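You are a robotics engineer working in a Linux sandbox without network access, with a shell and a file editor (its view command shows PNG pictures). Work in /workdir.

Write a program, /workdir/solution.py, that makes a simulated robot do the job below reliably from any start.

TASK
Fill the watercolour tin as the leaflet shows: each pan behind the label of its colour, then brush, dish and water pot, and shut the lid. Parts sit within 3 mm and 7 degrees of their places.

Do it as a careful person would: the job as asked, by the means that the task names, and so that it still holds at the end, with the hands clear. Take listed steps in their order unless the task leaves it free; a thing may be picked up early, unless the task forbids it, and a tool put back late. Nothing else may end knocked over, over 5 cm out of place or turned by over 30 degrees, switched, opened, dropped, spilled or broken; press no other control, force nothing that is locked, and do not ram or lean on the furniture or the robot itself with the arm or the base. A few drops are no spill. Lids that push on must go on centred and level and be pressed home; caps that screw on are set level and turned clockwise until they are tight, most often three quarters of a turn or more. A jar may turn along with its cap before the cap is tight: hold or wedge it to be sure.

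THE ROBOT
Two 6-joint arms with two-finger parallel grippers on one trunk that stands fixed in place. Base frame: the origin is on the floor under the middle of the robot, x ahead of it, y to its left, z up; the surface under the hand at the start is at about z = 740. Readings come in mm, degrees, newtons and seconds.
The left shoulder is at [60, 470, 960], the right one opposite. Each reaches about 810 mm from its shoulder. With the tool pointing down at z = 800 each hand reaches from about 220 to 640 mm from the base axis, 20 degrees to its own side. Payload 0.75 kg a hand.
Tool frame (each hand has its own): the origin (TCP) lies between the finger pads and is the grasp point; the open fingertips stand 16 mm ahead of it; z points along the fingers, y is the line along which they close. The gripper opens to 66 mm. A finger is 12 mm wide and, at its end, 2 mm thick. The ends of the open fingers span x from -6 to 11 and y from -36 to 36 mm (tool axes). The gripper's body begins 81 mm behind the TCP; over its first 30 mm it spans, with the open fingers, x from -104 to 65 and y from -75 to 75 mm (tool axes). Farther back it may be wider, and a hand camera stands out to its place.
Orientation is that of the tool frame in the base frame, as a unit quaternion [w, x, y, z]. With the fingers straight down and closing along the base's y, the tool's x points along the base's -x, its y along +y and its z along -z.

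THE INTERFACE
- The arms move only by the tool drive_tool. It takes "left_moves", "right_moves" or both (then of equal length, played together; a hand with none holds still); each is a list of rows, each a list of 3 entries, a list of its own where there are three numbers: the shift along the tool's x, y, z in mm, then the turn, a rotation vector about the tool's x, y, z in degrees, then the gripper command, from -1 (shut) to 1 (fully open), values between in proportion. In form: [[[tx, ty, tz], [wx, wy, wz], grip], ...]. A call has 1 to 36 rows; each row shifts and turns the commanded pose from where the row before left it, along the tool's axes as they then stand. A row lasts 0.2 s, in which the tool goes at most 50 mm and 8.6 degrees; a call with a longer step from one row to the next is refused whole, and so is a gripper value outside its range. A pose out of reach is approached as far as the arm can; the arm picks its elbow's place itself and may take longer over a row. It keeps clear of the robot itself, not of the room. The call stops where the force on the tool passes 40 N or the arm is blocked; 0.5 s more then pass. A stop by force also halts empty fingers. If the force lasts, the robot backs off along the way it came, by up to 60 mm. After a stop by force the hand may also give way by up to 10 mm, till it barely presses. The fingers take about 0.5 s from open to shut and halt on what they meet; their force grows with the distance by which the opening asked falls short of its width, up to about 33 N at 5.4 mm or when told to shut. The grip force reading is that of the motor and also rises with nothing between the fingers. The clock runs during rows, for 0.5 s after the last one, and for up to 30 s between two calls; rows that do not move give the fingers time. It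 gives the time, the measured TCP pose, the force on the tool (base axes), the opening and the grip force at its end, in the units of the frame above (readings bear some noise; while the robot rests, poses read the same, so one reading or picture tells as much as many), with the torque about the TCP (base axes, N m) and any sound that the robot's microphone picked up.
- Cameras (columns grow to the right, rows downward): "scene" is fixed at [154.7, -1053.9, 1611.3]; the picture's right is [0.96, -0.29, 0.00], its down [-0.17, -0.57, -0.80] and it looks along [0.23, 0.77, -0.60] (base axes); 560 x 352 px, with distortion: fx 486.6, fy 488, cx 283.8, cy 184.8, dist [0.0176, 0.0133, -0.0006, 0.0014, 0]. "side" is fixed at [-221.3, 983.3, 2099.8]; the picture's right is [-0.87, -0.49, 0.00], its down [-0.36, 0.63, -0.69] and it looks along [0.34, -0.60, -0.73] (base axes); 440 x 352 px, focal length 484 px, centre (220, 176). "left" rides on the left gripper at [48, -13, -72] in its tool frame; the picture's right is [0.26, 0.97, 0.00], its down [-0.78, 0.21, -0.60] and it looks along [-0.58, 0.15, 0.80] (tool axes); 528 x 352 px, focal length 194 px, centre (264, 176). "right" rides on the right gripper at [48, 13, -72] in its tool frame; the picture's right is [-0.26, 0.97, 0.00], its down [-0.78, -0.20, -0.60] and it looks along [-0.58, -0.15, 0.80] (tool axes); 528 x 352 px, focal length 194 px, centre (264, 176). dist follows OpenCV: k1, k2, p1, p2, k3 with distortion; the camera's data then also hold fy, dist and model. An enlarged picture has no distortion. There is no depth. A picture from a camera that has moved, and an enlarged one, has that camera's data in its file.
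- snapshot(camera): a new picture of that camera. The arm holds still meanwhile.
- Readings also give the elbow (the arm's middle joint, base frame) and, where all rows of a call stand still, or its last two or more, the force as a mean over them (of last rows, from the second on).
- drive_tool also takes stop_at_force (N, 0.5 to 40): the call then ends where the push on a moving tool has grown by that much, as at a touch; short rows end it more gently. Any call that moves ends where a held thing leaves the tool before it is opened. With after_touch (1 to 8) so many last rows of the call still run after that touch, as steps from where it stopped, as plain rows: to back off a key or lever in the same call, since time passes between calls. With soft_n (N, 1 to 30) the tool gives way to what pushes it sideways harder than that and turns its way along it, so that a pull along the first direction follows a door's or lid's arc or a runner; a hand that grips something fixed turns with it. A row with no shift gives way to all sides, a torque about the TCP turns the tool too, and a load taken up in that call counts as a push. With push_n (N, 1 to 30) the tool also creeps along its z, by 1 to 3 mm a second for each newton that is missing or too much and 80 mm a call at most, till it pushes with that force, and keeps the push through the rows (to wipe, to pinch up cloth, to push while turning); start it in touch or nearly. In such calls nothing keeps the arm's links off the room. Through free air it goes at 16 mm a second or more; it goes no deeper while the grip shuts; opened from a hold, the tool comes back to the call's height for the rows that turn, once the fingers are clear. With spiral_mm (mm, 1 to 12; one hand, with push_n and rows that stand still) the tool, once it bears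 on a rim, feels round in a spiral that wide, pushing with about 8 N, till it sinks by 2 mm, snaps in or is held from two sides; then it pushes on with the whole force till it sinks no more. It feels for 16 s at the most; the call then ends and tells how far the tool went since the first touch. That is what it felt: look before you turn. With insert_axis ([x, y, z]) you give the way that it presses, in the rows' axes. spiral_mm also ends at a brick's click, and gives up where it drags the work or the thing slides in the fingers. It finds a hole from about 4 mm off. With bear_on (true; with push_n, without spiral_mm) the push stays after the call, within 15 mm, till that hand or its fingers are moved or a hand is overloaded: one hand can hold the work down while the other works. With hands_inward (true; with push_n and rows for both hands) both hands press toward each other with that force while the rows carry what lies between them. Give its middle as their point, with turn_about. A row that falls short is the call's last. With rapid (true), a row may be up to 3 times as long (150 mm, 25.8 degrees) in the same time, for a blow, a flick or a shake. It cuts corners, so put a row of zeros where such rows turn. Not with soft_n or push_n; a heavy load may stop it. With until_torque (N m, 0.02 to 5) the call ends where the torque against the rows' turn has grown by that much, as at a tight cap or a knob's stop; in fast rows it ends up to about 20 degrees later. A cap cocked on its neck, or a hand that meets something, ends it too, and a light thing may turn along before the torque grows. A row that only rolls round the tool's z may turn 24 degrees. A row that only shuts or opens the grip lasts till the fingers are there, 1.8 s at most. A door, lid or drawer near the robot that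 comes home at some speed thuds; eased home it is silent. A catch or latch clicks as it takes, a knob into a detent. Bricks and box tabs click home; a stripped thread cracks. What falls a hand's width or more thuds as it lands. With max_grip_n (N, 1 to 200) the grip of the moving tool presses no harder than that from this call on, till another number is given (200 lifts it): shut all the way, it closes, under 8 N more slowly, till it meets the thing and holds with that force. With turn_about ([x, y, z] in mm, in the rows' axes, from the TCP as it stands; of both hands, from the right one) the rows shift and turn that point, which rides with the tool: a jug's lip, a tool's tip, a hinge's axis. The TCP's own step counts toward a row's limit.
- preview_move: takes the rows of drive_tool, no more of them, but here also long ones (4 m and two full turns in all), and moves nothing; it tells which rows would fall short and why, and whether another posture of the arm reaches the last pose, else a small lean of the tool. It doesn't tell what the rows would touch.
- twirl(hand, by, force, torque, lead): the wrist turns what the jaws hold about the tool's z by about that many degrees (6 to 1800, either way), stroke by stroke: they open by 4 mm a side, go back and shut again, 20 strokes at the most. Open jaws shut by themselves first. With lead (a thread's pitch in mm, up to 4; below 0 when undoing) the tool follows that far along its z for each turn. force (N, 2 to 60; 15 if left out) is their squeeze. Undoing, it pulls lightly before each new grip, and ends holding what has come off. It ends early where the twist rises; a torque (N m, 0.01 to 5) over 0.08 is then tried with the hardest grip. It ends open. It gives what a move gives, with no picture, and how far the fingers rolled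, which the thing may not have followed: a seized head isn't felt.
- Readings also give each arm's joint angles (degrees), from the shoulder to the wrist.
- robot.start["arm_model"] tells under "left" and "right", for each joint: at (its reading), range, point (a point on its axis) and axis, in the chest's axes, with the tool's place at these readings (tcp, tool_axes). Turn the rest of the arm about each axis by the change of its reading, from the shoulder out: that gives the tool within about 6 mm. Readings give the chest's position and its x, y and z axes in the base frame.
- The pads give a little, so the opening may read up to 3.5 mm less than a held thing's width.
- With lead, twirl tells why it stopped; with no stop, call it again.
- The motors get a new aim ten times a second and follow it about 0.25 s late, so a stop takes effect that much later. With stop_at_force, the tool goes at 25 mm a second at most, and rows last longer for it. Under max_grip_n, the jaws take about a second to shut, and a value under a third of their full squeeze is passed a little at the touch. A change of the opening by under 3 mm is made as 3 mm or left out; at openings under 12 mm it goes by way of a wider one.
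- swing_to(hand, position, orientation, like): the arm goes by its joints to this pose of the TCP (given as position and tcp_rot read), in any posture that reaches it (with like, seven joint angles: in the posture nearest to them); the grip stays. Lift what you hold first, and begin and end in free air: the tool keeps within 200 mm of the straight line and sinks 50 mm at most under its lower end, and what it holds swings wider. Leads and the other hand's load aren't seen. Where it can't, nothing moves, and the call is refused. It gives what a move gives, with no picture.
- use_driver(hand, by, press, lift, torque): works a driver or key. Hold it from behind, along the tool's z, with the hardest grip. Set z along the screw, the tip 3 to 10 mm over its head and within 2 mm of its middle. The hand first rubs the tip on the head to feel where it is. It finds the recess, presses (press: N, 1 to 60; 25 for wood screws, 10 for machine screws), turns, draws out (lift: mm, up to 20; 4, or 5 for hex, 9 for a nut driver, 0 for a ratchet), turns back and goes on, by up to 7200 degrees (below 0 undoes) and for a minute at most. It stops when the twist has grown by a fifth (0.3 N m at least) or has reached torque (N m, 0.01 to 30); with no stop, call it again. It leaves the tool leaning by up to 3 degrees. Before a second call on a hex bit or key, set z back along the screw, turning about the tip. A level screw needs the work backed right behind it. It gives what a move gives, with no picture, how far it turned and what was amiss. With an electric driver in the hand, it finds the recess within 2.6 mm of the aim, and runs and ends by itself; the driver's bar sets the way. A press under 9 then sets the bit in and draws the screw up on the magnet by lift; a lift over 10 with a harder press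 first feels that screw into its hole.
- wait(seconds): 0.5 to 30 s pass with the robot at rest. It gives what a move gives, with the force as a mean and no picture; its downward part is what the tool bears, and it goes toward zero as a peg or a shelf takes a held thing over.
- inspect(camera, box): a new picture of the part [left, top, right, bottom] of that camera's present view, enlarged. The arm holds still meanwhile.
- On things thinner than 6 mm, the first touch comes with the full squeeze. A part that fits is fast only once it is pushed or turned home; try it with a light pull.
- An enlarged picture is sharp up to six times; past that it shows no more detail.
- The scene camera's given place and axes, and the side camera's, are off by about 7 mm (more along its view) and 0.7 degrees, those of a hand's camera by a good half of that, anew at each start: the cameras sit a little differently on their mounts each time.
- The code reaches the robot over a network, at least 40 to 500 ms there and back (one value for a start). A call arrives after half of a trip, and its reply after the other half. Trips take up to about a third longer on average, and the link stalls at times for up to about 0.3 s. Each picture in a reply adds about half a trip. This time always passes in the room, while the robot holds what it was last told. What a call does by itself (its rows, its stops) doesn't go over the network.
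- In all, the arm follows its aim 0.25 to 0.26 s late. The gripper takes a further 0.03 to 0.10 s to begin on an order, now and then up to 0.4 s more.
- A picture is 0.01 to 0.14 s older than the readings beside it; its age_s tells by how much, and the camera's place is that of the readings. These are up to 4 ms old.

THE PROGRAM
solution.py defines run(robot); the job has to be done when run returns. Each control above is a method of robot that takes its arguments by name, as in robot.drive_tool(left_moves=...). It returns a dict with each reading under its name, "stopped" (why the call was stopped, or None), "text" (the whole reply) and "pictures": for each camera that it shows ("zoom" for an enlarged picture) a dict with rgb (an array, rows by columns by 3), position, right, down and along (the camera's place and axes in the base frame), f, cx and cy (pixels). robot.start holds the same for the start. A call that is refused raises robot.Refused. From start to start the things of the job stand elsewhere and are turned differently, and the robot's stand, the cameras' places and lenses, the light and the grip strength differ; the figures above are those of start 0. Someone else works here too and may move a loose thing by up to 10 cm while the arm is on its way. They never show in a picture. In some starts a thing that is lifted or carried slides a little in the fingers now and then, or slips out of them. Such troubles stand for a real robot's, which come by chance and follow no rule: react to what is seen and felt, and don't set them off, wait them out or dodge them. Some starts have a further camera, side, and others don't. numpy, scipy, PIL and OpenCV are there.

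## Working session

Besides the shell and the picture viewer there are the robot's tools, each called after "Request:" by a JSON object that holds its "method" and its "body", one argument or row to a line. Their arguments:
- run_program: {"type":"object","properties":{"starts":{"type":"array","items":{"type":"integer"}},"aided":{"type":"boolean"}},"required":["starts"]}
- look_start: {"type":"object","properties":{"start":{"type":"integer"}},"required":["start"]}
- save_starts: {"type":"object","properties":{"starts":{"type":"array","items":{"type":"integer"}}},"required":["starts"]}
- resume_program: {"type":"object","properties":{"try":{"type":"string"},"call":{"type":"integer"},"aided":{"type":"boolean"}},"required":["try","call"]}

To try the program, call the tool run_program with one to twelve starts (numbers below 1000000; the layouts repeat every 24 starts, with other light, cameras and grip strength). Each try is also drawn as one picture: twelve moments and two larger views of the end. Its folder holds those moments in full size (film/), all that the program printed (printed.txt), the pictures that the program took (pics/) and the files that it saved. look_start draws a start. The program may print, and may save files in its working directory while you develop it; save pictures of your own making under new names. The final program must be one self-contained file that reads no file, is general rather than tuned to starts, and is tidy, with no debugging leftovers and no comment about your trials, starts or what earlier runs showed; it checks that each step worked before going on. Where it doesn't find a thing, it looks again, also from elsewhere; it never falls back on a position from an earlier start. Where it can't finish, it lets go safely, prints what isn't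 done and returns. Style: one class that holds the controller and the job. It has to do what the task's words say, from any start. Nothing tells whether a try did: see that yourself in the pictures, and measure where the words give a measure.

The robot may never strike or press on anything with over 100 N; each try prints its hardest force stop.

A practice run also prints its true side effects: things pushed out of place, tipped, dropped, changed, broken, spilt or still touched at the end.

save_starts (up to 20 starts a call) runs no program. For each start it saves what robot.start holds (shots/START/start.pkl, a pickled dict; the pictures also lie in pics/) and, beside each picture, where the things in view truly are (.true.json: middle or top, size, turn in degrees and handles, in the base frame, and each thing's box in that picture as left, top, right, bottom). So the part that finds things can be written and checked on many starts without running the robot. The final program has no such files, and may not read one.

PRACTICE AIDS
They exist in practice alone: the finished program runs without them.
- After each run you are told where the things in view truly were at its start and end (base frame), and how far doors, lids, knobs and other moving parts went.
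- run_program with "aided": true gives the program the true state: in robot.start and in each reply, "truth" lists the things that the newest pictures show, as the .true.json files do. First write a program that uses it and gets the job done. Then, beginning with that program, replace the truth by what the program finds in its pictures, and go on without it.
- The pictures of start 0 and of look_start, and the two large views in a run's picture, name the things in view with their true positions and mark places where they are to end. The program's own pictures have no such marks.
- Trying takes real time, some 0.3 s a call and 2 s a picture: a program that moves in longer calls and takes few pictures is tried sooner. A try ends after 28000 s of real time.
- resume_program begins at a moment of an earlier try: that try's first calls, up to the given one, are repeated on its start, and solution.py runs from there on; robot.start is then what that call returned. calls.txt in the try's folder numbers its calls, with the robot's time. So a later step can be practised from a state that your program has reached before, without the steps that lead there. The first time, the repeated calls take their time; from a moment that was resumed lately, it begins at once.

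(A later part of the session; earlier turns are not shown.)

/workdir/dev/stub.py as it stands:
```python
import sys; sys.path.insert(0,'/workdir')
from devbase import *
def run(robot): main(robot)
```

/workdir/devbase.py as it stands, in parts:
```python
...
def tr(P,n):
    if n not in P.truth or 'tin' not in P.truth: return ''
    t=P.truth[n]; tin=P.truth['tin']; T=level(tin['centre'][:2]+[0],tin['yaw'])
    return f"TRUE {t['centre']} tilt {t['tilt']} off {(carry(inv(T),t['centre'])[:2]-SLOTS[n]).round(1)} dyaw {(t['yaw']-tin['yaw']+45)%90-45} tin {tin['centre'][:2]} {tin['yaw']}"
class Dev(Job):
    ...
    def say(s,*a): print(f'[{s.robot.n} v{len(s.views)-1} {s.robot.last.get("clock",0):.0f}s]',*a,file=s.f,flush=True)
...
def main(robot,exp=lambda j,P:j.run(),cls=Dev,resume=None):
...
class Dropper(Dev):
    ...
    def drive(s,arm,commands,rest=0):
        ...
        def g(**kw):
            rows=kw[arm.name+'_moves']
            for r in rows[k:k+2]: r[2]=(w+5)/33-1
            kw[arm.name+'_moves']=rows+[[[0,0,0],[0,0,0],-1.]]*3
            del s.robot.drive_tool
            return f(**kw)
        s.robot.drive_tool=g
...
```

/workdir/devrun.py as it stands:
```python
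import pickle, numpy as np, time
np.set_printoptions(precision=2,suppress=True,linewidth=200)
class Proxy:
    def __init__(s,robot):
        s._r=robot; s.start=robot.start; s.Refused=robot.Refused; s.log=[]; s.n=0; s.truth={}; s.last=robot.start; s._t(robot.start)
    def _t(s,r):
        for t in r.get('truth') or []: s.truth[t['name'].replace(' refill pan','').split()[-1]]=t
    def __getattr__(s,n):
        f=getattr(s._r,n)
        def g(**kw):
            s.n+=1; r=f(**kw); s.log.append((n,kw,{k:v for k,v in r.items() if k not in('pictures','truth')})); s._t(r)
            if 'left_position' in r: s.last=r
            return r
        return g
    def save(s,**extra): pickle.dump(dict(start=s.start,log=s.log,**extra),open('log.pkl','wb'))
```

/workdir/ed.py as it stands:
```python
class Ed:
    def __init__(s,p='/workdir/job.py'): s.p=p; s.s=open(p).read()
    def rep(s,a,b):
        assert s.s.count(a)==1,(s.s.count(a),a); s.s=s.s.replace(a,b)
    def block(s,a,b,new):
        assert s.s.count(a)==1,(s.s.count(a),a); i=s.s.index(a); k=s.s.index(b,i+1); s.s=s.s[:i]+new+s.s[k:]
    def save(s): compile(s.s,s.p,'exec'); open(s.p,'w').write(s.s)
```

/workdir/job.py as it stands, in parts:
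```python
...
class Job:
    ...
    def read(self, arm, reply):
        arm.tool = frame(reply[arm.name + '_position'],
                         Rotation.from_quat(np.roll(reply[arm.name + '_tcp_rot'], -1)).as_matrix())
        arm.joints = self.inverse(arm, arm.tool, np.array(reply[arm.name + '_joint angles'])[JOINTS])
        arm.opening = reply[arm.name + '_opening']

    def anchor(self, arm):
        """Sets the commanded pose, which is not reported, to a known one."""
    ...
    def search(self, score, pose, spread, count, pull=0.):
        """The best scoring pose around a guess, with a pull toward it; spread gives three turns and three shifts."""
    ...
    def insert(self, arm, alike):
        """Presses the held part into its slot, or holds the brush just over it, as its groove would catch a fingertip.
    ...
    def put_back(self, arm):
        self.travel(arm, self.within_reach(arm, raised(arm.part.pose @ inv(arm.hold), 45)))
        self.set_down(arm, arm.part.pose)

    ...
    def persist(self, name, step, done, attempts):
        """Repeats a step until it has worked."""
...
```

```bash
cd /workdir; for r in 019_start9 035_start4; do echo == $r; grep -B9 -A7 -i 'TROUBLE.*\(left the tool\)' runs/$r/trace.txt | cut -c1-220 | head -40; done; grep -l 'DROP' runs/*/trace.txt | sed 's/_start.*//' | uniq -c; grep -B6 -A3 'TROUBLE.*force on' runs/*/trace.txt | cut -c1-200 | grep TROUBLE; ls runs | sed 's/_start.*//' | uniq -c | tail -25 | tr '\n' ' '
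```

```text
== 019_start9
[1053 v356 2296s]   ease insert z768.3 [0.9 0.2 2.8]
[1054 v357 2296s]   part see_hold OK 78 0.83 0.22 [-0.5  0.  -0.1] [0.  1.8 0.3] z775.0
[1054 v357 2296s]   tin see_both FAIL 16 0.64 0.76  z748.5 tilt0.0
[1056 v358 2301s]   tin survey_tin OK 152 0.99 0.93 [0.7 1.1 0.2] [ 0.8 -0.7 -0.2] z750.0 tilt0.4
[1058 v359 2306s]   part see_hold OK 76 0.8 0.21 [ 0.1  0.  -0. ] [ 0.  -0.3 -0.1] z799.3
[1058 v359 2306s]   tin see_both OK 60 0.86 0.85 [-1.  -0.9  0.3] [-0.7  0.6  0.1] z750.7 tilt0.8
[1060 v359 2312s]   ease insert z768.8 [-0.3 -0.2 -1.2]
[1061 v360 2312s]   part see_hold OK 78 0.83 0.21 [-0. -0. -0.] [-0.   0.1  0.1] z771.6
[1061 v360 2312s]   tin see_both FAIL 16 0.94 0.76  z750.3 tilt0.0
[1062 v360 2315s] TROUBLE the right arm was stopped: stopped in row 5 (right hand): the held thing left the tool; the commanded pose is now the measured one 0.0
[1065 v360 2319s] INSTALL pot
[1065 v360 2319s]  plan 0 1.7 ('right', 0, 180) True 0.0s
[1067 v361 2323s]   part confirm OK 96 1.0 0.4 [-0.3 -0.2 -0.6] [-0.2 -0.  -0. ] z765.4
[1068 v361 2326s]   ease fetch z772.4 [0.7 0.6 0.6]
[1069 v362 2326s]   part confirm OK 96 1.0 0.4 [-0.2 -0.2  0.1] [-0. -0. -0.] z765.5
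[1070 v362 2330s]   ease fetch z757.5 [0.9 0.1 1.1]
[1073 v363 2334s]   part see_hold OK 91 0.95 0.37 [0.1 0.1 0.8] [-0.3 -0.1 -0. ] z795.9
== 035_start4
[110 v40 212s]   LETGO calls 3 rose 38.5 at [ -61.3 -169.    -8.6] tilt 0
[111 v41 212s]   part confirm 118 0.89 0.33 [ 0.6  0.3 -0.5] [ 0.  -0.  -0.1] z751.5
[111 v41 212s] INSTALL brush
[111 v41 212s]  plan 0 3.0 ('right', 0, 0) True 0.0s
[113 v42 214s]   part confirm 119 0.9 0.33 [-0.9  0.6 -0.3] [ 0. -0. -0.] z751.3
[114 v42 218s]   ease fetch z758.3 [-0.  -0.2 -0.1] [-1.7, -2.4, -1.0] 
[115 v43 218s]   part confirm 117 0.89 0.34 [ 0.2 -0.2  0.1] [-0. -0.  0.] z751.4
[116 v43 221s]   ease fetch z743.4 [-0.8 -0.7 -2.1] [0.1, 0.4, -0.7] 
[117 v43 223s]   ease fetch z743.4 [1.  2.  1.2] [2.5, 3.9, -0.5] 
[119 v43 226s] TROUBLE the right arm was stopped: stopped in row 5 (right hand): the held thing left the tool; the commanded pose is now the measured one 0.0
[122 v43 231s] INSTALL brush
[124 v44 233s] scan blue:531,125,126/5 teal:321,163,126/8 green:394,-370,87/6 brown:455,131,78/4 white:394,146,78/4 yellow:374,64,78/4 orange:495,36,78/5 red:313,78,78/4 pink:436,48,78/5 purple:388,-454,87/4 brush:314,-5
[124 v44 233s]  plan 0 7.4 ('right', 10, 0) True 0.0s
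[126 v45 241s]   part confirm 98 0.74 0.31 [ 0.1  1.8 -1.7] [ 0.  -0.  -0.4] z763.3
[127 v45 244s]   ease fetch z770.4 [ 0.7 -0.3 -0. ] [2.3, 3.6, -1.1] 
[128 v46 244s]   part confirm 63 0.48 0.3 [ 0.9  0.3 -0.1] [ 0.   0.  -0.2] z763.2
[128 v46 244s]   part confirm 132 1.0 0.34 [ 0.6 -0.5 -7.2] [-0.  -4.8 -0.3] z756.2
      6 runs/043
     10 runs/051
runs/033_start5/trace.txt:[432 v135 746s] TROUBLE the left arm was stopped: stopped in row 5 (left hand): the force on the tool passed its limit at 40 N (the readings are from after the stop); the com
runs/043_start96/trace.txt-[98 v32 181s] TROUBLE it is not properly in the fingers 0.0
runs/043_start96/trace.txt:[103 v32 193s] TROUBLE the left arm was stopped: stopped in row 5 (left hand): the force on the tool passed its limit at 40 N (the readings are from after the stop); the com
      1 027       1 028       1 029       1 030       4 031      10 032       6 033       2 034       6 035       4 036       4 037       8 038       4 039       4 040       8 041      12 042       6 043      12 044      12 045       8 046       8 047      12 048       3 049       1 050      10 051 
```

```bash
cd /workdir; python3 - <<'EOF'
from ed import Ed
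e=Ed('/workdir/devbase.py')
e.rep("""            for r in rows[k:k+2]: r[2]=(w+5)/33-1
            kw[arm.name+'_moves']=rows+[[[0,0,0],[0,0,0],-1.]]*3
            del s.robot.drive_tool
            return f(**kw)""","""            rows=rows[:k+3]
            for r in rows[k:k+2]: r[2]=(w+5)/33-1
            kw[arm.name+'_moves']=rows+[[[0,0,0],[0,0,0],-1.]]*3
            del s.robot.drive_tool
            return dict(f(**kw),stopped='the held thing left the tool')""")
e.save()
EOF
cat > solution.py <<'EOF'
import sys; sys.path.insert(0,'/workdir')
from devbase import *
class D(Dropper):
    rate=.75; only={'white':1}; limit=9000
    def install(s,part):
        if part.tries==1 and s.dropped.get(part.name): s.say('LANDED',part.name,s.last_true(part))
        super().install(part)
    def last_true(s,part): return tr(s.robot,part.name)
def exp(j,P):
    for arm in j.arms: j.anchor(arm)
    j.persist('prep',j.prepare,lambda:j.ready,3)
    out=[]
    for part in j.parts:
        ok=j.persist(part.name,lambda:j.install(part),lambda:part.seated,6)
        j.say('RESULT',part.name,ok,part.tries,j.dropped.get(part.name),tr(P,part.name))
        if j.arm.part: j.persist('x',lambda:j.put_back(j.arm),lambda:not j.arm.part,2)
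def run(robot):
    import job; job.print=lambda *a:None
    main(robot,exp,D)
EOF
cp solution.py dev/exp_drop2.py
```

```text
(no output)
```

Request:
{"method": "run_program", "body": {
  "starts": [180,181,182,183,184,185],
  "aided": true
}}

```text
start 180: the program ran to its end; ended at 2262 s after 1049 calls; force stops 0; side effects: none; picture: runs/052_start180/film.png
truly, at the start (base frame, mm): watercolour tin middle [460.0, 55.0, 747.0], turned -114.0 degrees; teal refill pan middle [395.0, 365.0, 756.0], turned -93.0 degrees; red refill pan middle [395.0, 289.0, 756.0], turned 33.0 degrees; white refill pan middle [457.0, 361.0, 756.0], turned -93.0 degrees; yellow refill pan middle [452.0, 277.0, 756.0], turned -93.0 degrees; brown refill pan middle [519.0, 358.0, 756.0], turned -93.0 degrees; pink refill pan middle [514.0, 274.0, 756.0], turned -93.0 degrees; blue refill pan middle [574.0, 337.0, 756.0], turned 122.0 degrees; orange refill pan middle [576.0, 270.0, 756.0], turned -93.0 degrees; green refill pan middle [454.0, -145.0, 756.0], turned -46.0 degrees; purple refill pan middle [424.0, -248.0, 756.0], turned -101.0 degrees; travel brush middle [616.0, -238.0, 760.0], turned -10.0 degrees; small blue dish middle [527.0, -182.0, 756.0], turned -101.0 degrees; little water pot middle [522.0, -250.0, 758.0], turned 64.0 degrees; watercolour tin lid middle [594.0, -4.0, 802.0], turned to 135.0 degrees (shut 0.0, open 135.0); brush board middle [524.0, -224.0, 749.0], turned -101.0 degrees
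truly, at the end (base frame, mm): watercolour tin middle [461.0, 55.0, 747.0], turned -114.0 degrees; teal refill pan middle [481.0, 101.0, 751.0], turned -114.0 degrees; red refill pan middle [419.0, 74.0, 758.0], turned -116.0 degrees; white refill pan middle [347.0, 153.0, 747.0], turned -95.0 degrees; yellow refill pan middle [461.0, 166.0, 751.0], turned -114.0 degrees; brown refill pan middle [476.0, 222.0, 754.0], turned -102.0 degrees; pink refill pan middle [391.0, 186.0, 747.0], turned 65.0 degrees; blue refill pan middle [502.0, 148.0, 751.0], turned 66.0 degrees; orange refill pan middle [440.0, 121.0, 751.0], turned -114.0 degrees; green refill pan middle [459.0, 55.0, 751.0], turned 66.0 degrees; purple refill pan middle [376.0, -18.0, 751.0], turned -114.0 degrees; travel brush middle [533.0, 89.0, 753.0], turned -24.0 degrees; small blue dish middle [491.0, -5.0, 751.0], turned -114.0 degrees; little water pot middle [467.0, -56.0, 753.0], turned -74.0 degrees; watercolour tin lid middle [593.0, -6.0, 802.0], turned to 135.0 degrees (shut 0.0, open 135.0); brush board middle [524.0, -225.0, 749.0], turned -101.0 degrees
truly, parts that move: watercolour tin lid turns from 0 (shut) to 135 (open) degrees: 135 at the start, 135 to 135 on the way, 135 at the end
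real 1362s cpu 293s

start 181: the program ran to its end; ended at 4462 s after 1569 calls; force stops 0; side effects: none; picture: runs/052_start181/film.png
truly, at the start (base frame, mm): watercolour tin middle [465.0, -99.0, 747.0], turned -113.0 degrees; teal refill pan middle [338.0, 205.0, 756.0], turned -91.0 degrees; red refill pan middle [336.0, 121.0, 756.0], turned -91.0 degrees; white refill pan middle [401.0, 220.0, 756.0], turned -153.0 degrees; yellow refill pan middle [388.0, 124.0, 756.0], turned -12.0 degrees; brown refill pan middle [462.0, 202.0, 756.0], turned -91.0 degrees; pink refill pan middle [460.0, 118.0, 756.0], turned -91.0 degrees; blue refill pan middle [524.0, 200.0, 756.0], turned -91.0 degrees; orange refill pan middle [522.0, 116.0, 756.0], turned -91.0 degrees; green refill pan middle [337.0, -319.0, 756.0], turned -94.0 degrees; purple refill pan middle [312.0, -408.0, 756.0], turned 161.0 degrees; travel brush middle [520.0, -368.0, 760.0], turned -3.0 degrees; small blue dish middle [408.0, -342.0, 756.0], turned 79.0 degrees; little water pot middle [419.0, -409.0, 758.0], turned -94.0 degrees; brush board middle [427.0, -367.0, 749.0], turned -94.0 degrees; pan board middle [430.0, 160.0, 744.0], turned -91.0 degrees
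truly, at the end (base frame, mm): watercolour tin middle [469.0, -97.0, 747.0], turned -113.0 degrees; teal refill pan middle [487.0, -49.0, 751.0], turned -113.0 degrees; red refill pan middle [403.0, -10.0, 747.0], turned -109.0 degrees; white refill pan middle [428.0, -189.0, 751.0], turned 67.0 degrees; yellow refill pan middle [466.0, 15.0, 751.0], turned -113.0 degrees; brown refill pan middle [448.0, -143.0, 751.0], turned -113.0 degrees; pink refill pan middle [407.0, -125.0, 751.0], turned -113.0 degrees; blue refill pan middle [507.0, -2.0, 751.0], turned -113.0 degrees; orange refill pan middle [360.0, -19.0, 747.0], turned -111.0 degrees; green refill pan middle [468.0, -96.0, 751.0], turned -113.0 degrees; purple refill pan middle [386.0, -172.0, 751.0], turned -113.0 degrees; travel brush middle [540.0, -63.0, 753.0], turned -23.0 degrees; small blue dish middle [411.0, -189.0, 765.0], turned 67.0 degrees; little water pot middle [407.0, -182.0, 779.0], turned -107.0 degrees; watercolour tin lid middle [603.0, -154.0, 802.0], turned to 135.0 degrees (shut 0.0, open 135.0); folded yellow t-shirt middle [431.0, 461.0, 792.0], turned -90.0 degrees
truly, parts that move: watercolour tin lid turns from 0 (shut) to 135 (open) degrees: 135 at the start, 135 to 135 on the way, 135 at the end
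real 3178s cpu 1384s

start 182: the program ran to its end; ended at 3334 s after 1519 calls; force stops 0; side effects: none; picture: runs/052_start182/film.png
truly, at the start (base frame, mm): watercolour tin middle [480.0, -6.0, 747.0], turned -79.0 degrees; teal refill pan middle [360.0, 302.0, 756.0], turned -88.0 degrees; red refill pan middle [363.0, 218.0, 756.0], turned -88.0 degrees; white refill pan middle [422.0, 304.0, 756.0], turned -88.0 degrees; yellow refill pan middle [425.0, 220.0, 756.0], turned -88.0 degrees; brown refill pan middle [484.0, 306.0, 756.0], turned -88.0 degrees; pink refill pan middle [487.0, 222.0, 756.0], turned -88.0 degrees; blue refill pan middle [554.0, 321.0, 756.0], turned -34.0 degrees; orange refill pan middle [548.0, 224.0, 756.0], turned -88.0 degrees; green refill pan middle [367.0, -211.0, 756.0], turned -110.0 degrees; purple refill pan middle [355.0, -307.0, 756.0], turned -87.0 degrees; travel brush middle [539.0, -251.0, 760.0], turned 4.0 degrees; small blue dish middle [439.0, -219.0, 756.0], turned -87.0 degrees; little water pot middle [443.0, -303.0, 758.0], turned -87.0 degrees; brush board middle [446.0, -261.0, 749.0], turned -87.0 degrees; watercolour tin lid middle [623.0, 23.0, 802.0], turned to 135.0 degrees (shut 0.0, open 135.0)
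truly, at the end (base frame, mm): watercolour tin middle [485.0, -8.0, 747.0], turned -79.0 degrees; teal refill pan middle [474.0, 42.0, 751.0], turned -80.0 degrees; red refill pan middle [332.0, -21.0, 747.0], turned -81.0 degrees; white refill pan middle [493.0, -57.0, 751.0], turned 101.0 degrees; yellow refill pan middle [420.0, 83.0, 751.0], turned -80.0 degrees; brown refill pan middle [376.0, 137.0, 747.0], turned -81.0 degrees; pink refill pan middle [449.0, -67.0, 751.0], turned -80.0 degrees; blue refill pan middle [464.0, 92.0, 751.0], turned -79.0 degrees; orange refill pan middle [421.0, 33.0, 757.0], turned 87.0 degrees; green refill pan middle [456.0, 0.0, 757.0], turned -70.0 degrees; purple refill pan middle [375.0, -264.0, 756.0], turned -85.0 degrees; travel brush middle [525.0, 62.0, 753.0], turned -169.0 degrees; small blue dish middle [544.0, -39.0, 751.0], turned -79.0 degrees; little water pot middle [556.0, -95.0, 753.0], turned -106.0 degrees; watercolour tin lid middle [628.0, 20.0, 802.0], turned to 135.0 degrees (shut 0.0, open 135.0); brush board middle [446.0, -261.0, 749.0], turned -87.0 degrees
truly, parts that move: watercolour tin lid turns from 0 (shut) to 135 (open) degrees: 135 at the start, 134.9 to 135 on the way, 135 at the end
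real 2457s cpu 869s

start 183: the program ran to its end; ended at 2252 s after 1031 calls; force stops 0; side effects: none; picture: runs/052_start183/film.png
truly, at the start (base frame, mm): watercolour tin middle [403.0, 54.0, 747.0], turned -110.0 degrees; teal refill pan middle [310.0, 360.0, 756.0], turned 21.0 degrees; red refill pan middle [324.0, 276.0, 756.0], turned -93.0 degrees; white refill pan middle [390.0, 357.0, 756.0], turned -93.0 degrees; yellow refill pan middle [386.0, 274.0, 756.0], turned -93.0 degrees; brown refill pan middle [452.0, 355.0, 756.0], turned -93.0 degrees; pink refill pan middle [448.0, 271.0, 756.0], turned -93.0 degrees; blue refill pan middle [510.0, 338.0, 756.0], turned 171.0 degrees; orange refill pan middle [510.0, 268.0, 756.0], turned -93.0 degrees; green refill pan middle [313.0, -185.0, 756.0], turned -89.0 degrees; purple refill pan middle [324.0, -281.0, 756.0], turned 179.0 degrees; travel brush middle [499.0, -220.0, 760.0], turned 2.0 degrees; small blue dish middle [398.0, -204.0, 756.0], turned 145.0 degrees; little water pot middle [415.0, -280.0, 758.0], turned -91.0 degrees; brush board middle [406.0, -226.0, 749.0], turned -89.0 degrees; watercolour tin lid middle [540.0, 5.0, 802.0], turned to 135.0 degrees (shut 0.0, open 135.0)
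truly, at the end (base frame, mm): watercolour tin middle [402.0, 59.0, 747.0], turned -110.0 degrees; teal refill pan middle [418.0, 106.0, 751.0], turned -111.0 degrees; red refill pan middle [332.0, 259.0, 756.0], turned -94.0 degrees; white refill pan middle [394.0, 140.0, 757.0], turned -111.0 degrees; yellow refill pan middle [345.0, 187.0, 755.0], turned -149.0 degrees; brown refill pan middle [412.0, 287.0, 756.0], turned -92.0 degrees; pink refill pan middle [341.0, 27.0, 751.0], turned -110.0 degrees; blue refill pan middle [437.0, 154.0, 751.0], turned 70.0 degrees; orange refill pan middle [493.0, 249.0, 756.0], turned -95.0 degrees; green refill pan middle [401.0, 59.0, 751.0], turned -110.0 degrees; purple refill pan middle [271.0, 18.0, 747.0], turned -81.0 degrees; travel brush middle [391.0, -90.0, 746.0], turned -116.0 degrees; small blue dish middle [239.0, -39.0, 747.0], turned -110.0 degrees; little water pot middle [367.0, -99.0, 754.0], turned -145.0 degrees; watercolour tin lid middle [539.0, 8.0, 802.0], turned to 135.0 degrees (shut 0.0, open 135.0); brush board middle [406.0, -226.0, 749.0], turned -89.0 degrees
truly, parts that move: watercolour tin lid turns from 0 (shut) to 135 (open) degrees: 135 at the start, 135 to 135 on the way, 135 at the end
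real 1662s cpu 509s

start 184: the program ran to its end; ended at 3028 s after 1394 calls; force stops 0; side effects: none; picture: runs/052_start184/film.png
truly, at the start (base frame, mm): watercolour tin middle [489.0, 6.0, 747.0], turned -74.0 degrees; teal refill pan middle [314.0, 312.0, 756.0], turned -81.0 degrees; red refill pan middle [313.0, 240.0, 756.0], turned -45.0 degrees; white refill pan middle [375.0, 322.0, 756.0], turned -81.0 degrees; yellow refill pan middle [388.0, 239.0, 756.0], turned -81.0 degrees; brown refill pan middle [436.0, 332.0, 756.0], turned -81.0 degrees; pink refill pan middle [450.0, 249.0, 756.0], turned -81.0 degrees; blue refill pan middle [511.0, 357.0, 756.0], turned 136.0 degrees; orange refill pan middle [525.0, 249.0, 756.0], turned 81.0 degrees; green refill pan middle [372.0, -219.0, 756.0], turned -91.0 degrees; purple refill pan middle [369.0, -291.0, 756.0], turned 121.0 degrees; travel brush middle [558.0, -260.0, 760.0], turned 0.0 degrees; small blue dish middle [460.0, -221.0, 756.0], turned -91.0 degrees; little water pot middle [458.0, -305.0, 758.0], turned -91.0 degrees; brush board middle [464.0, -263.0, 749.0], turned -91.0 degrees; pan board middle [412.0, 285.0, 744.0], turned -81.0 degrees
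truly, at the end (base frame, mm): watercolour tin middle [503.0, 9.0, 747.0], turned -78.0 degrees; teal refill pan middle [492.0, 58.0, 751.0], turned -78.0 degrees; red refill pan middle [457.0, -1.0, 751.0], turned -78.0 degrees; white refill pan middle [445.0, 47.0, 754.0], turned -77.0 degrees; yellow refill pan middle [436.0, 98.0, 751.0], turned -78.0 degrees; brown refill pan middle [512.0, -42.0, 751.0], turned -78.0 degrees; pink refill pan middle [441.0, 81.0, 768.0], turned -75.0 degrees; blue refill pan middle [481.0, 107.0, 751.0], turned 102.0 degrees; orange refill pan middle [465.0, 93.0, 765.0], turned 102.0 degrees; green refill pan middle [501.0, 9.0, 751.0], turned -78.0 degrees; purple refill pan middle [479.0, -100.0, 751.0], turned 102.0 degrees; travel brush middle [382.0, -7.0, 753.0], turned 69.0 degrees; small blue dish middle [397.0, -45.0, 747.0], turned -77.0 degrees; little water pot middle [482.0, -100.0, 767.0], turned -107.0 degrees; watercolour tin lid middle [645.0, 40.0, 803.0], turned to 134.2 degrees (shut 0.0, open 135.0); brush board middle [464.0, -263.0, 749.0], turned -91.0 degrees
truly, parts that move: watercolour tin lid turns from 0 (shut) to 135 (open) degrees: 135 at the start, 134.2 to 135 on the way, 134.2 at the end
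real 2203s cpu 708s

start 185: the program ran to its end; ended at 2745 s after 1102 calls; force stops 0; side effects: none; picture: runs/052_start185/film.png
truly, at the start (base frame, mm): watercolour tin middle [460.0, -65.0, 747.0], turned -83.0 degrees; teal refill pan middle [368.0, 291.0, 756.0], turned -100.0 degrees; red refill pan middle [382.0, 192.0, 756.0], turned -88.0 degrees; white refill pan middle [441.0, 279.0, 756.0], turned -88.0 degrees; yellow refill pan middle [444.0, 195.0, 756.0], turned -88.0 degrees; brown refill pan middle [494.0, 291.0, 756.0], turned -47.0 degrees; pink refill pan middle [506.0, 197.0, 756.0], turned -88.0 degrees; blue refill pan middle [565.0, 284.0, 756.0], turned -88.0 degrees; orange refill pan middle [568.0, 200.0, 756.0], turned -88.0 degrees; green refill pan middle [365.0, -279.0, 756.0], turned -93.0 degrees; purple refill pan middle [361.0, -363.0, 756.0], turned -93.0 degrees; travel brush middle [549.0, -326.0, 760.0], turned -2.0 degrees; small blue dish middle [453.0, -284.0, 756.0], turned -93.0 degrees; little water pot middle [449.0, -368.0, 758.0], turned -93.0 degrees; pan board middle [474.0, 238.0, 744.0], turned -88.0 degrees; watercolour tin lid middle [605.0, -46.0, 802.0], turned to 135.0 degrees (shut 0.0, open 135.0)
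truly, at the end (base frame, mm): watercolour tin middle [454.0, -71.0, 747.0], turned -86.0 degrees; teal refill pan middle [449.0, -20.0, 751.0], turned -87.0 degrees; red refill pan middle [407.0, -74.0, 751.0], turned -86.0 degrees; white refill pan middle [441.0, 279.0, 756.0], turned -88.0 degrees; yellow refill pan middle [401.0, 27.0, 751.0], turned -86.0 degrees; brown refill pan middle [455.0, -121.0, 751.0], turned 94.0 degrees; pink refill pan middle [411.0, -125.0, 751.0], turned -86.0 degrees; blue refill pan middle [425.0, 122.0, 747.0], turned 105.0 degrees; orange refill pan middle [404.0, -23.0, 751.0], turned -86.0 degrees; green refill pan middle [453.0, -71.0, 751.0], turned 94.0 degrees; purple refill pan middle [415.0, -176.0, 751.0], turned -86.0 degrees; travel brush middle [502.0, -9.0, 753.0], turned 4.0 degrees; small blue dish middle [509.0, -109.0, 751.0], turned -86.0 degrees; little water pot middle [513.0, -166.0, 753.0], turned -118.0 degrees; watercolour tin lid middle [599.0, -61.0, 802.0], turned to 135.0 degrees (shut 0.0, open 135.0); brush board middle [456.0, -326.0, 749.0], turned -93.0 degrees
truly, parts that move: watercolour tin lid turns from 0 (shut) to 135 (open) degrees: 135 at the start, 130.5 to 135 on the way, 135 at the end
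real 2065s cpu 741s
```

```bash
cd /workdir; cat > drops.py <<'EOF'
import sys,glob,re
for d in sorted(glob.glob(f'runs/{sys.argv[1]}_*')):
    T=open(d+'/trace.txt').read().split('\n'); print(d); tro=[]; land=''
    for l in T:
        if ' DROP ' in l: drop=l.split('DROP')[1]; tro=[]; land=''; first=l.split(']')[0]
        if 'TROUBLE' in l: tro.append(l.split('TROUBLE')[1].replace(' it is ','').replace(' it ','').strip()[:14])
        if ' LANDED ' in l: land=re.sub(r'.*TRUE \[[^,]*,[^,]*, ([\d.]+)\] (tilt \d+).*',r'z\1 \2',l)
        if ' RESULT ' in l:
            w=l.split('RESULT')[1].split()
            if w[3]=='1' or w[1]=='False':
                m=re.search(r'TRUE \[[^,]*,[^,]*, ([\d.]+)\] (tilt \d+) off (\[.*?\])',l)
                print('  ',w[0],'OK ' if w[1]=='True' else 'BAD',w[2],first if w[3]=='1' else '',re.sub(r'.*\[','[',drop) if w[3]=='1' else '',land,'->',m and m.groups() if w[1]=='False' else '',tro[1:] if w[1]=='False' else '')
            tro=[]; land=''
EOF
python3 drops.py 052
```

```text
runs/052_start180
   blue OK  2 [52 v22 129s [-104.    4.   52.] z757.0 tilt 0 ->  
   teal OK  2 [109 v37 240s [-202. -139.   58.] z756.0 tilt 0 ->  
   green OK  2 [154 v49 330s [179.  68.  75.] z756.0 tilt 0 ->  
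   brown BAD 6 [203 v61 430s [-126.  -48.   62.] z754.0 tilt 17 -> ('754.0', 'tilt 17', '[-209.3  -55.6]') ['the fingers di', 'not wherewas 3', 'not wherewas 3', 'not wherewas 3', 'not wherewas 3']
   white BAD 6 [303 v94 710s [ -1. -76.  61.] z747.0 tilt 180 -> ('747.0', 'tilt 180', '[-145.9 -142.6]') ['not wherewas 3', 'not wherewas 3', 'not wherewas 3', 'not wherewas 3', 'not wherewas 5']
   yellow OK  3 [393 v126 950s [-103.  -38.   66.] z757.0 tilt 0 ->  
   red BAD 6 [494 v156 1138s [ 15. -40.  71.] z754.0 tilt 14 -> ('758.0', 'tilt 90', '[-0.9  7. ]') ['not properly i', 'not wherewas 3', 'not wherewas 3', 'not wherewas 3', 'not wherewas 3']
   pink BAD 6 [575 v184 1327s [-79. -33.  60.] z765.0 tilt 0 -> ('790.0', 'tilt 1', '[-3.9 -1.9]') ['not wherewas 3', 'not wherewas 3', 'does not go in', 'does not go in']
   purple OK  2 [813 v248 1769s [ 98. -42.  49.] z754.0 tilt 18 ->  
   dish OK  3 [908 v275 1954s [ 78. -36. 170.] z755.0 tilt 19 ->  
   pot OK  2 [1001 v304 2170s [103.  60.  52.] z759.0 tilt 0 ->  
runs/052_start181
   blue OK  3 [66 v25 144s [ -66. -120.   72.]  ->  
   teal OK  3 [113 v37 228s [-164. -176.   62.] z763.0 tilt 19 ->  
   green OK  3 [181 v55 344s [240. -30.  55.] z756.0 tilt 0 ->  
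   brown OK  3 [258 v76 472s [ -39. -100.   81.]  ->  
   white OK  2 [315 v93 563s [ -55. -120.   30.] z747.0 tilt 0 ->  
   yellow OK  3 [365 v106 646s [-115. -119.   63.] z756.0 tilt 0 ->  
   orange BAD 6 [431 v124 756s [-10. -91.  66.] z747.0 tilt 180 -> ('747.0', 'tilt 180', '[ 19.5 -83.9]') ['not to be seen', 'not to be seen', 'not to be seen', 'not to be seen', 'not to be seen']
   red BAD 6    -> ('753.0', 'tilt 39', '[-53.7 -59.6]') ['not wherewas 3', 'not to be seen', 'not to be seen', 'not wherewas 3', 'not to be seen']
   pink OK  3 [1032 v344 3003s [-186.  -83.   71.] z756.0 tilt 0 ->  
   purple OK  2 [1096 v362 3107s [282. -23.  56.] z756.0 tilt 0 ->  
   brush OK  3 [1145 v376 3192s [ 79.  55. 110.] z746.0 tilt 90 ->  
   dish BAD 6 [1247 v413 3482s [ 63. -24.  60.] z765.0 tilt 0 -> ('765.0', 'tilt 0', '[ 66.3 -66.6]') ['not to be seen', 'not to be seen', 'not to be seen', 'not to be seen', 'not to be seen']
   pot OK  2 [1563 v538 4449s [96. 29. 58.] z779.0 tilt 34 ->  
runs/052_start182
   teal OK  2 [79 v28 138s [-147.  -41.   61.] z756.0 tilt 0 ->  
   green BAD 6 [142 v47 261s [-33. -68.  71.] z757.0 tilt 180 -> ('757.0', 'tilt 180', '[-28.5 -29.3]') ['not to be seen', 'not to be seen', 'not to be seen', 'not to be seen', 'not to be seen']
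   brown OK  5 [506 v170 1572s [-77. -42.  61.] z747.0 tilt 180 ->  
   white BAD 6    -> ('751.0', 'tilt 0', '[-52.2   0.3]') ['not wherewas 3', 'not wherewas 5', 'not wherewas 3', 'not wherewas 3', 'not wherewas 3']
   yellow OK  3 [729 v253 2100s [-221.   -3.   72.] z756.0 tilt 0 ->  
   orange BAD 6 [859 v291 2272s [-58. -38.  64.]  -> ('799.0', 'tilt 32', '[-2.4 -1.9]') ['the fingers di', 'the pan that w', 'the fingers di', 'does not go in']
   red BAD 6 [1017 v338 2531s [-50. -69.  61.] z747.0 tilt 0 -> ('763.0', 'tilt 90', '[-40.7 -73.6]') ['does not go in', 'does not go in', 'not wherewas 5']
   pink OK  3 [1219 v398 2817s [-216.   58.   67.] z756.0 tilt 0 ->  
   purple BAD 6 [1281 v416 2916s [ 200. -128.   48.] z756.0 tilt 0 -> ('756.0', 'tilt 0', '[ 128.9 -108.1]') ['not wherewas 3', 'the pan that w', 'not wherewas 3', 'not wherewas 3', 'not wherewas 3']
   brush OK  3 [1332 v432 3031s [ -64. -118.   16.] z795.0 tilt 90 ->  
   dish OK  3 [1396 v450 3137s [-31. -73.  53.] z761.0 tilt 0 ->  
   pot OK  2 [1477 v473 3274s [249. -86.  59.] z758.0 tilt 0 ->  
runs/052_start183
   blue OK  2 [50 v20 113s [-224.    2.   75.] z770.0 tilt 0 ->  
   teal OK  3 [104 v36 215s [-78. -54.  60.] z757.0 tilt 19 ->  
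   green OK  2 [200 v65 373s [ 60. -22.  61.] z757.0 tilt 0 ->  
   brown BAD 6 [253 v81 463s [-178.  -41.   62.] z756.0 tilt 180 -> ('756.0', 'tilt 180', '[-273.6  -67.6]') ['not wherewas 3', 'not wherewas 3', 'not properly i', 'not wherewas 3', 'not wherewas 3']
   white BAD 6 [338 v110 651s [-26. -54.  63.] z757.0 tilt 180 -> ('757.0', 'tilt 180', '[-175.2  -33.4]') ['not wherewas 5', 'not wherewas 3', 'not wherewas 3', 'not wherewas 3', 'not wherewas 3']
   yellow BAD 6 [438 v144 885s [-101.  -39.   48.]  -> ('755.0', 'tilt 162', '[ -0.9 -51.2]') ['not wherewas 5', 'not wherewas 3', 'not wherewas 5', 'not wherewas 3']
   orange BAD 6 [499 v167 1010s [-170.   16.   78.] z756.0 tilt 0 -> ('756.0', 'tilt 0', '[-164.1   64.3]') ['not wherewas 3', 'not wherewas 3', 'not wherewas 3', 'not wherewas 3', 'not wherewas 3']
   red BAD 6 [574 v196 1158s [-132. -114.   59.] z756.0 tilt 0 -> ('756.0', 'tilt 0', '[-169.3  -90.4]') ['the pan that w', 'not wherewas 3', 'not wherewas 5', 'not wherewas 5', 'not wherewas 3']
   purple BAD 6 [692 v237 1378s [ 53. -66.  59.] z747.0 tilt 180 -> ('747.0', 'tilt 180', '[-23.8 -65.3]') ['not wherewas 3', 'not wherewas 3', 'not wherewas 3', 'not wherewas 3', 'not wherewas 3']
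   brush BAD 6 [778 v266 1588s [136. 105. 171.] z746.0 tilt 90 -> ('746.0', 'tilt 90', '[210.9 -12.9]') ['the fingers di', 'the fingers di', 'the fingers di', 'the fingers di', 'not wherewas 1']
   dish BAD 6    -> ('747.0', 'tilt 0', '[ 105.7 -171.5]') ['the left arm d', 'the fingers di', 'the fingers di', 'not wherewas 5']
   pot OK  2 [1025 v347 2240s [147.  15.  62.] z754.0 tilt 24 ->  
runs/052_start184
   blue OK  2 [48 v19 112s [-327.  127.   62.] z756.0 tilt 0 ->  
   teal OK  2 [91 v31 182s [-253.  -70.   56.] z794.0 tilt 1 ->  
   green OK  3 [142 v45 262s [ -8. -93.  62.] z747.0 tilt 0 ->  
   brown OK  3 [208 v67 392s [-295.   30.   57.] z756.0 tilt 0 ->  
   white BAD 6 [275 v86 511s [-27. -71.  61.] z757.0 tilt 0 -> ('757.0', 'tilt 0', '[-174.5  -59.5]') ['not wherewas 3', 'not wherewas 3', 'not wherewas 3', 'not wherewas 3', 'not wherewas 3']
   yellow OK  4 [355 v117 686s [-102.  -48.   47.] z757.0 tilt 0 ->  
   orange BAD 6 [567 v173 981s [-41. -39.  58.] z765.0 tilt 0 -> ('765.0', 'tilt 0', '[-42.3  38.6]') ['the pan that w', 'not wherewas 3', 'not wherewas 3', 'the pan that w', 'not wherewas 3']
   red OK  2 [684 v216 1316s [-254. -127.   54.] z756.0 tilt 0 ->  
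   pink BAD 6 [728 v229 1389s [-55. -61.  60.] z766.0 tilt 10 -> ('768.0', 'tilt 15', '[-134.6   -0.8]') ['not wherewas 3', 'not wherewas 3', 'not wherewas 3', 'the fingers di', 'the fingers di']
   purple OK  2 [859 v274 1762s [ 94. -39.  55.] z754.0 tilt 17 ->  
   brush BAD 6 [904 v287 1831s [-23. -97.  62.] z746.0 tilt 90 -> ('753.0', 'tilt 83', '[  50.6 -173.5]') ['could not be b', 'could not be b', 'could not be b', 'the left arm w', 'not properly i']
   dish BAD 6 [1107 v378 2283s [ 79. -79.  63.] z756.0 tilt 26 -> ('747.0', 'tilt 0', '[ -11.3 -166.7]') []
   pot BAD 6 [1260 v428 2585s [ 92. -38.  75.]  -> ('767.0', 'tilt 0', '[  3.1 -95. ]') ['not wherewas 3', 'not wherewas 3', 'not wherewas 3', 'not wherewas 3']
runs/052_start185
   blue BAD 6 [52 v20 119s [-88. -32.  68.] z747.0 tilt 180 -> ('747.0', 'tilt 180', '[-88.1 -10.1]') ['not to be seen', 'not to be seen', 'not to be seen', 'not wherewas 3', 'not to be seen']
   teal OK  2 [357 v140 1226s [-300.  -29.   65.] z756.0 tilt 0 ->  
   green OK  2 [408 v155 1315s [-4. 10. 49.] z757.0 tilt 0 ->  
   brown OK  4 [484 v176 1457s [ 47. -26.  54.]  ->  
   white BAD 6    -> ('756.0', 'tilt 0', '[-447.1   31.1]') ['not wherewas 3', 'not properly i', 'not wherewas 3', 'not wherewas 3', 'not wherewas 3']
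   orange OK  2 [650 v231 1836s [-240.  156.   85.] z756.0 tilt 0 ->  
   red BAD 6 [695 v243 1906s [  5. -27.  85.] z755.0 tilt 160 -> ('751.0', 'tilt 180', '[ 0.7 -0.4]') ['not wherewas 3', 'not wherewas 3', 'not wherewas 3', 'not properly i', 'not properly i']
   pink OK  3 [820 v287 2231s [-252.   82.   80.] z756.0 tilt 0 ->  
   purple OK  2 [887 v307 2342s [ 97. -39.  44.] z754.0 tilt 15 ->  
   brush OK  2 [935 v320 2412s [27.  4. 56.] z756.0 tilt 89 ->  
   dish OK  2 [984 v335 2510s [182.  -9.  58.] z756.0 tilt 0 ->  
   pot OK  2 [1059 v359 2672s [293.  -8.  72.] z758.0 tilt 0 ->  
```

```bash
cd /workdir; cp job.py dev/job_v12.py; cp dev/stub.py solution.py
```

```text
(no output)
```

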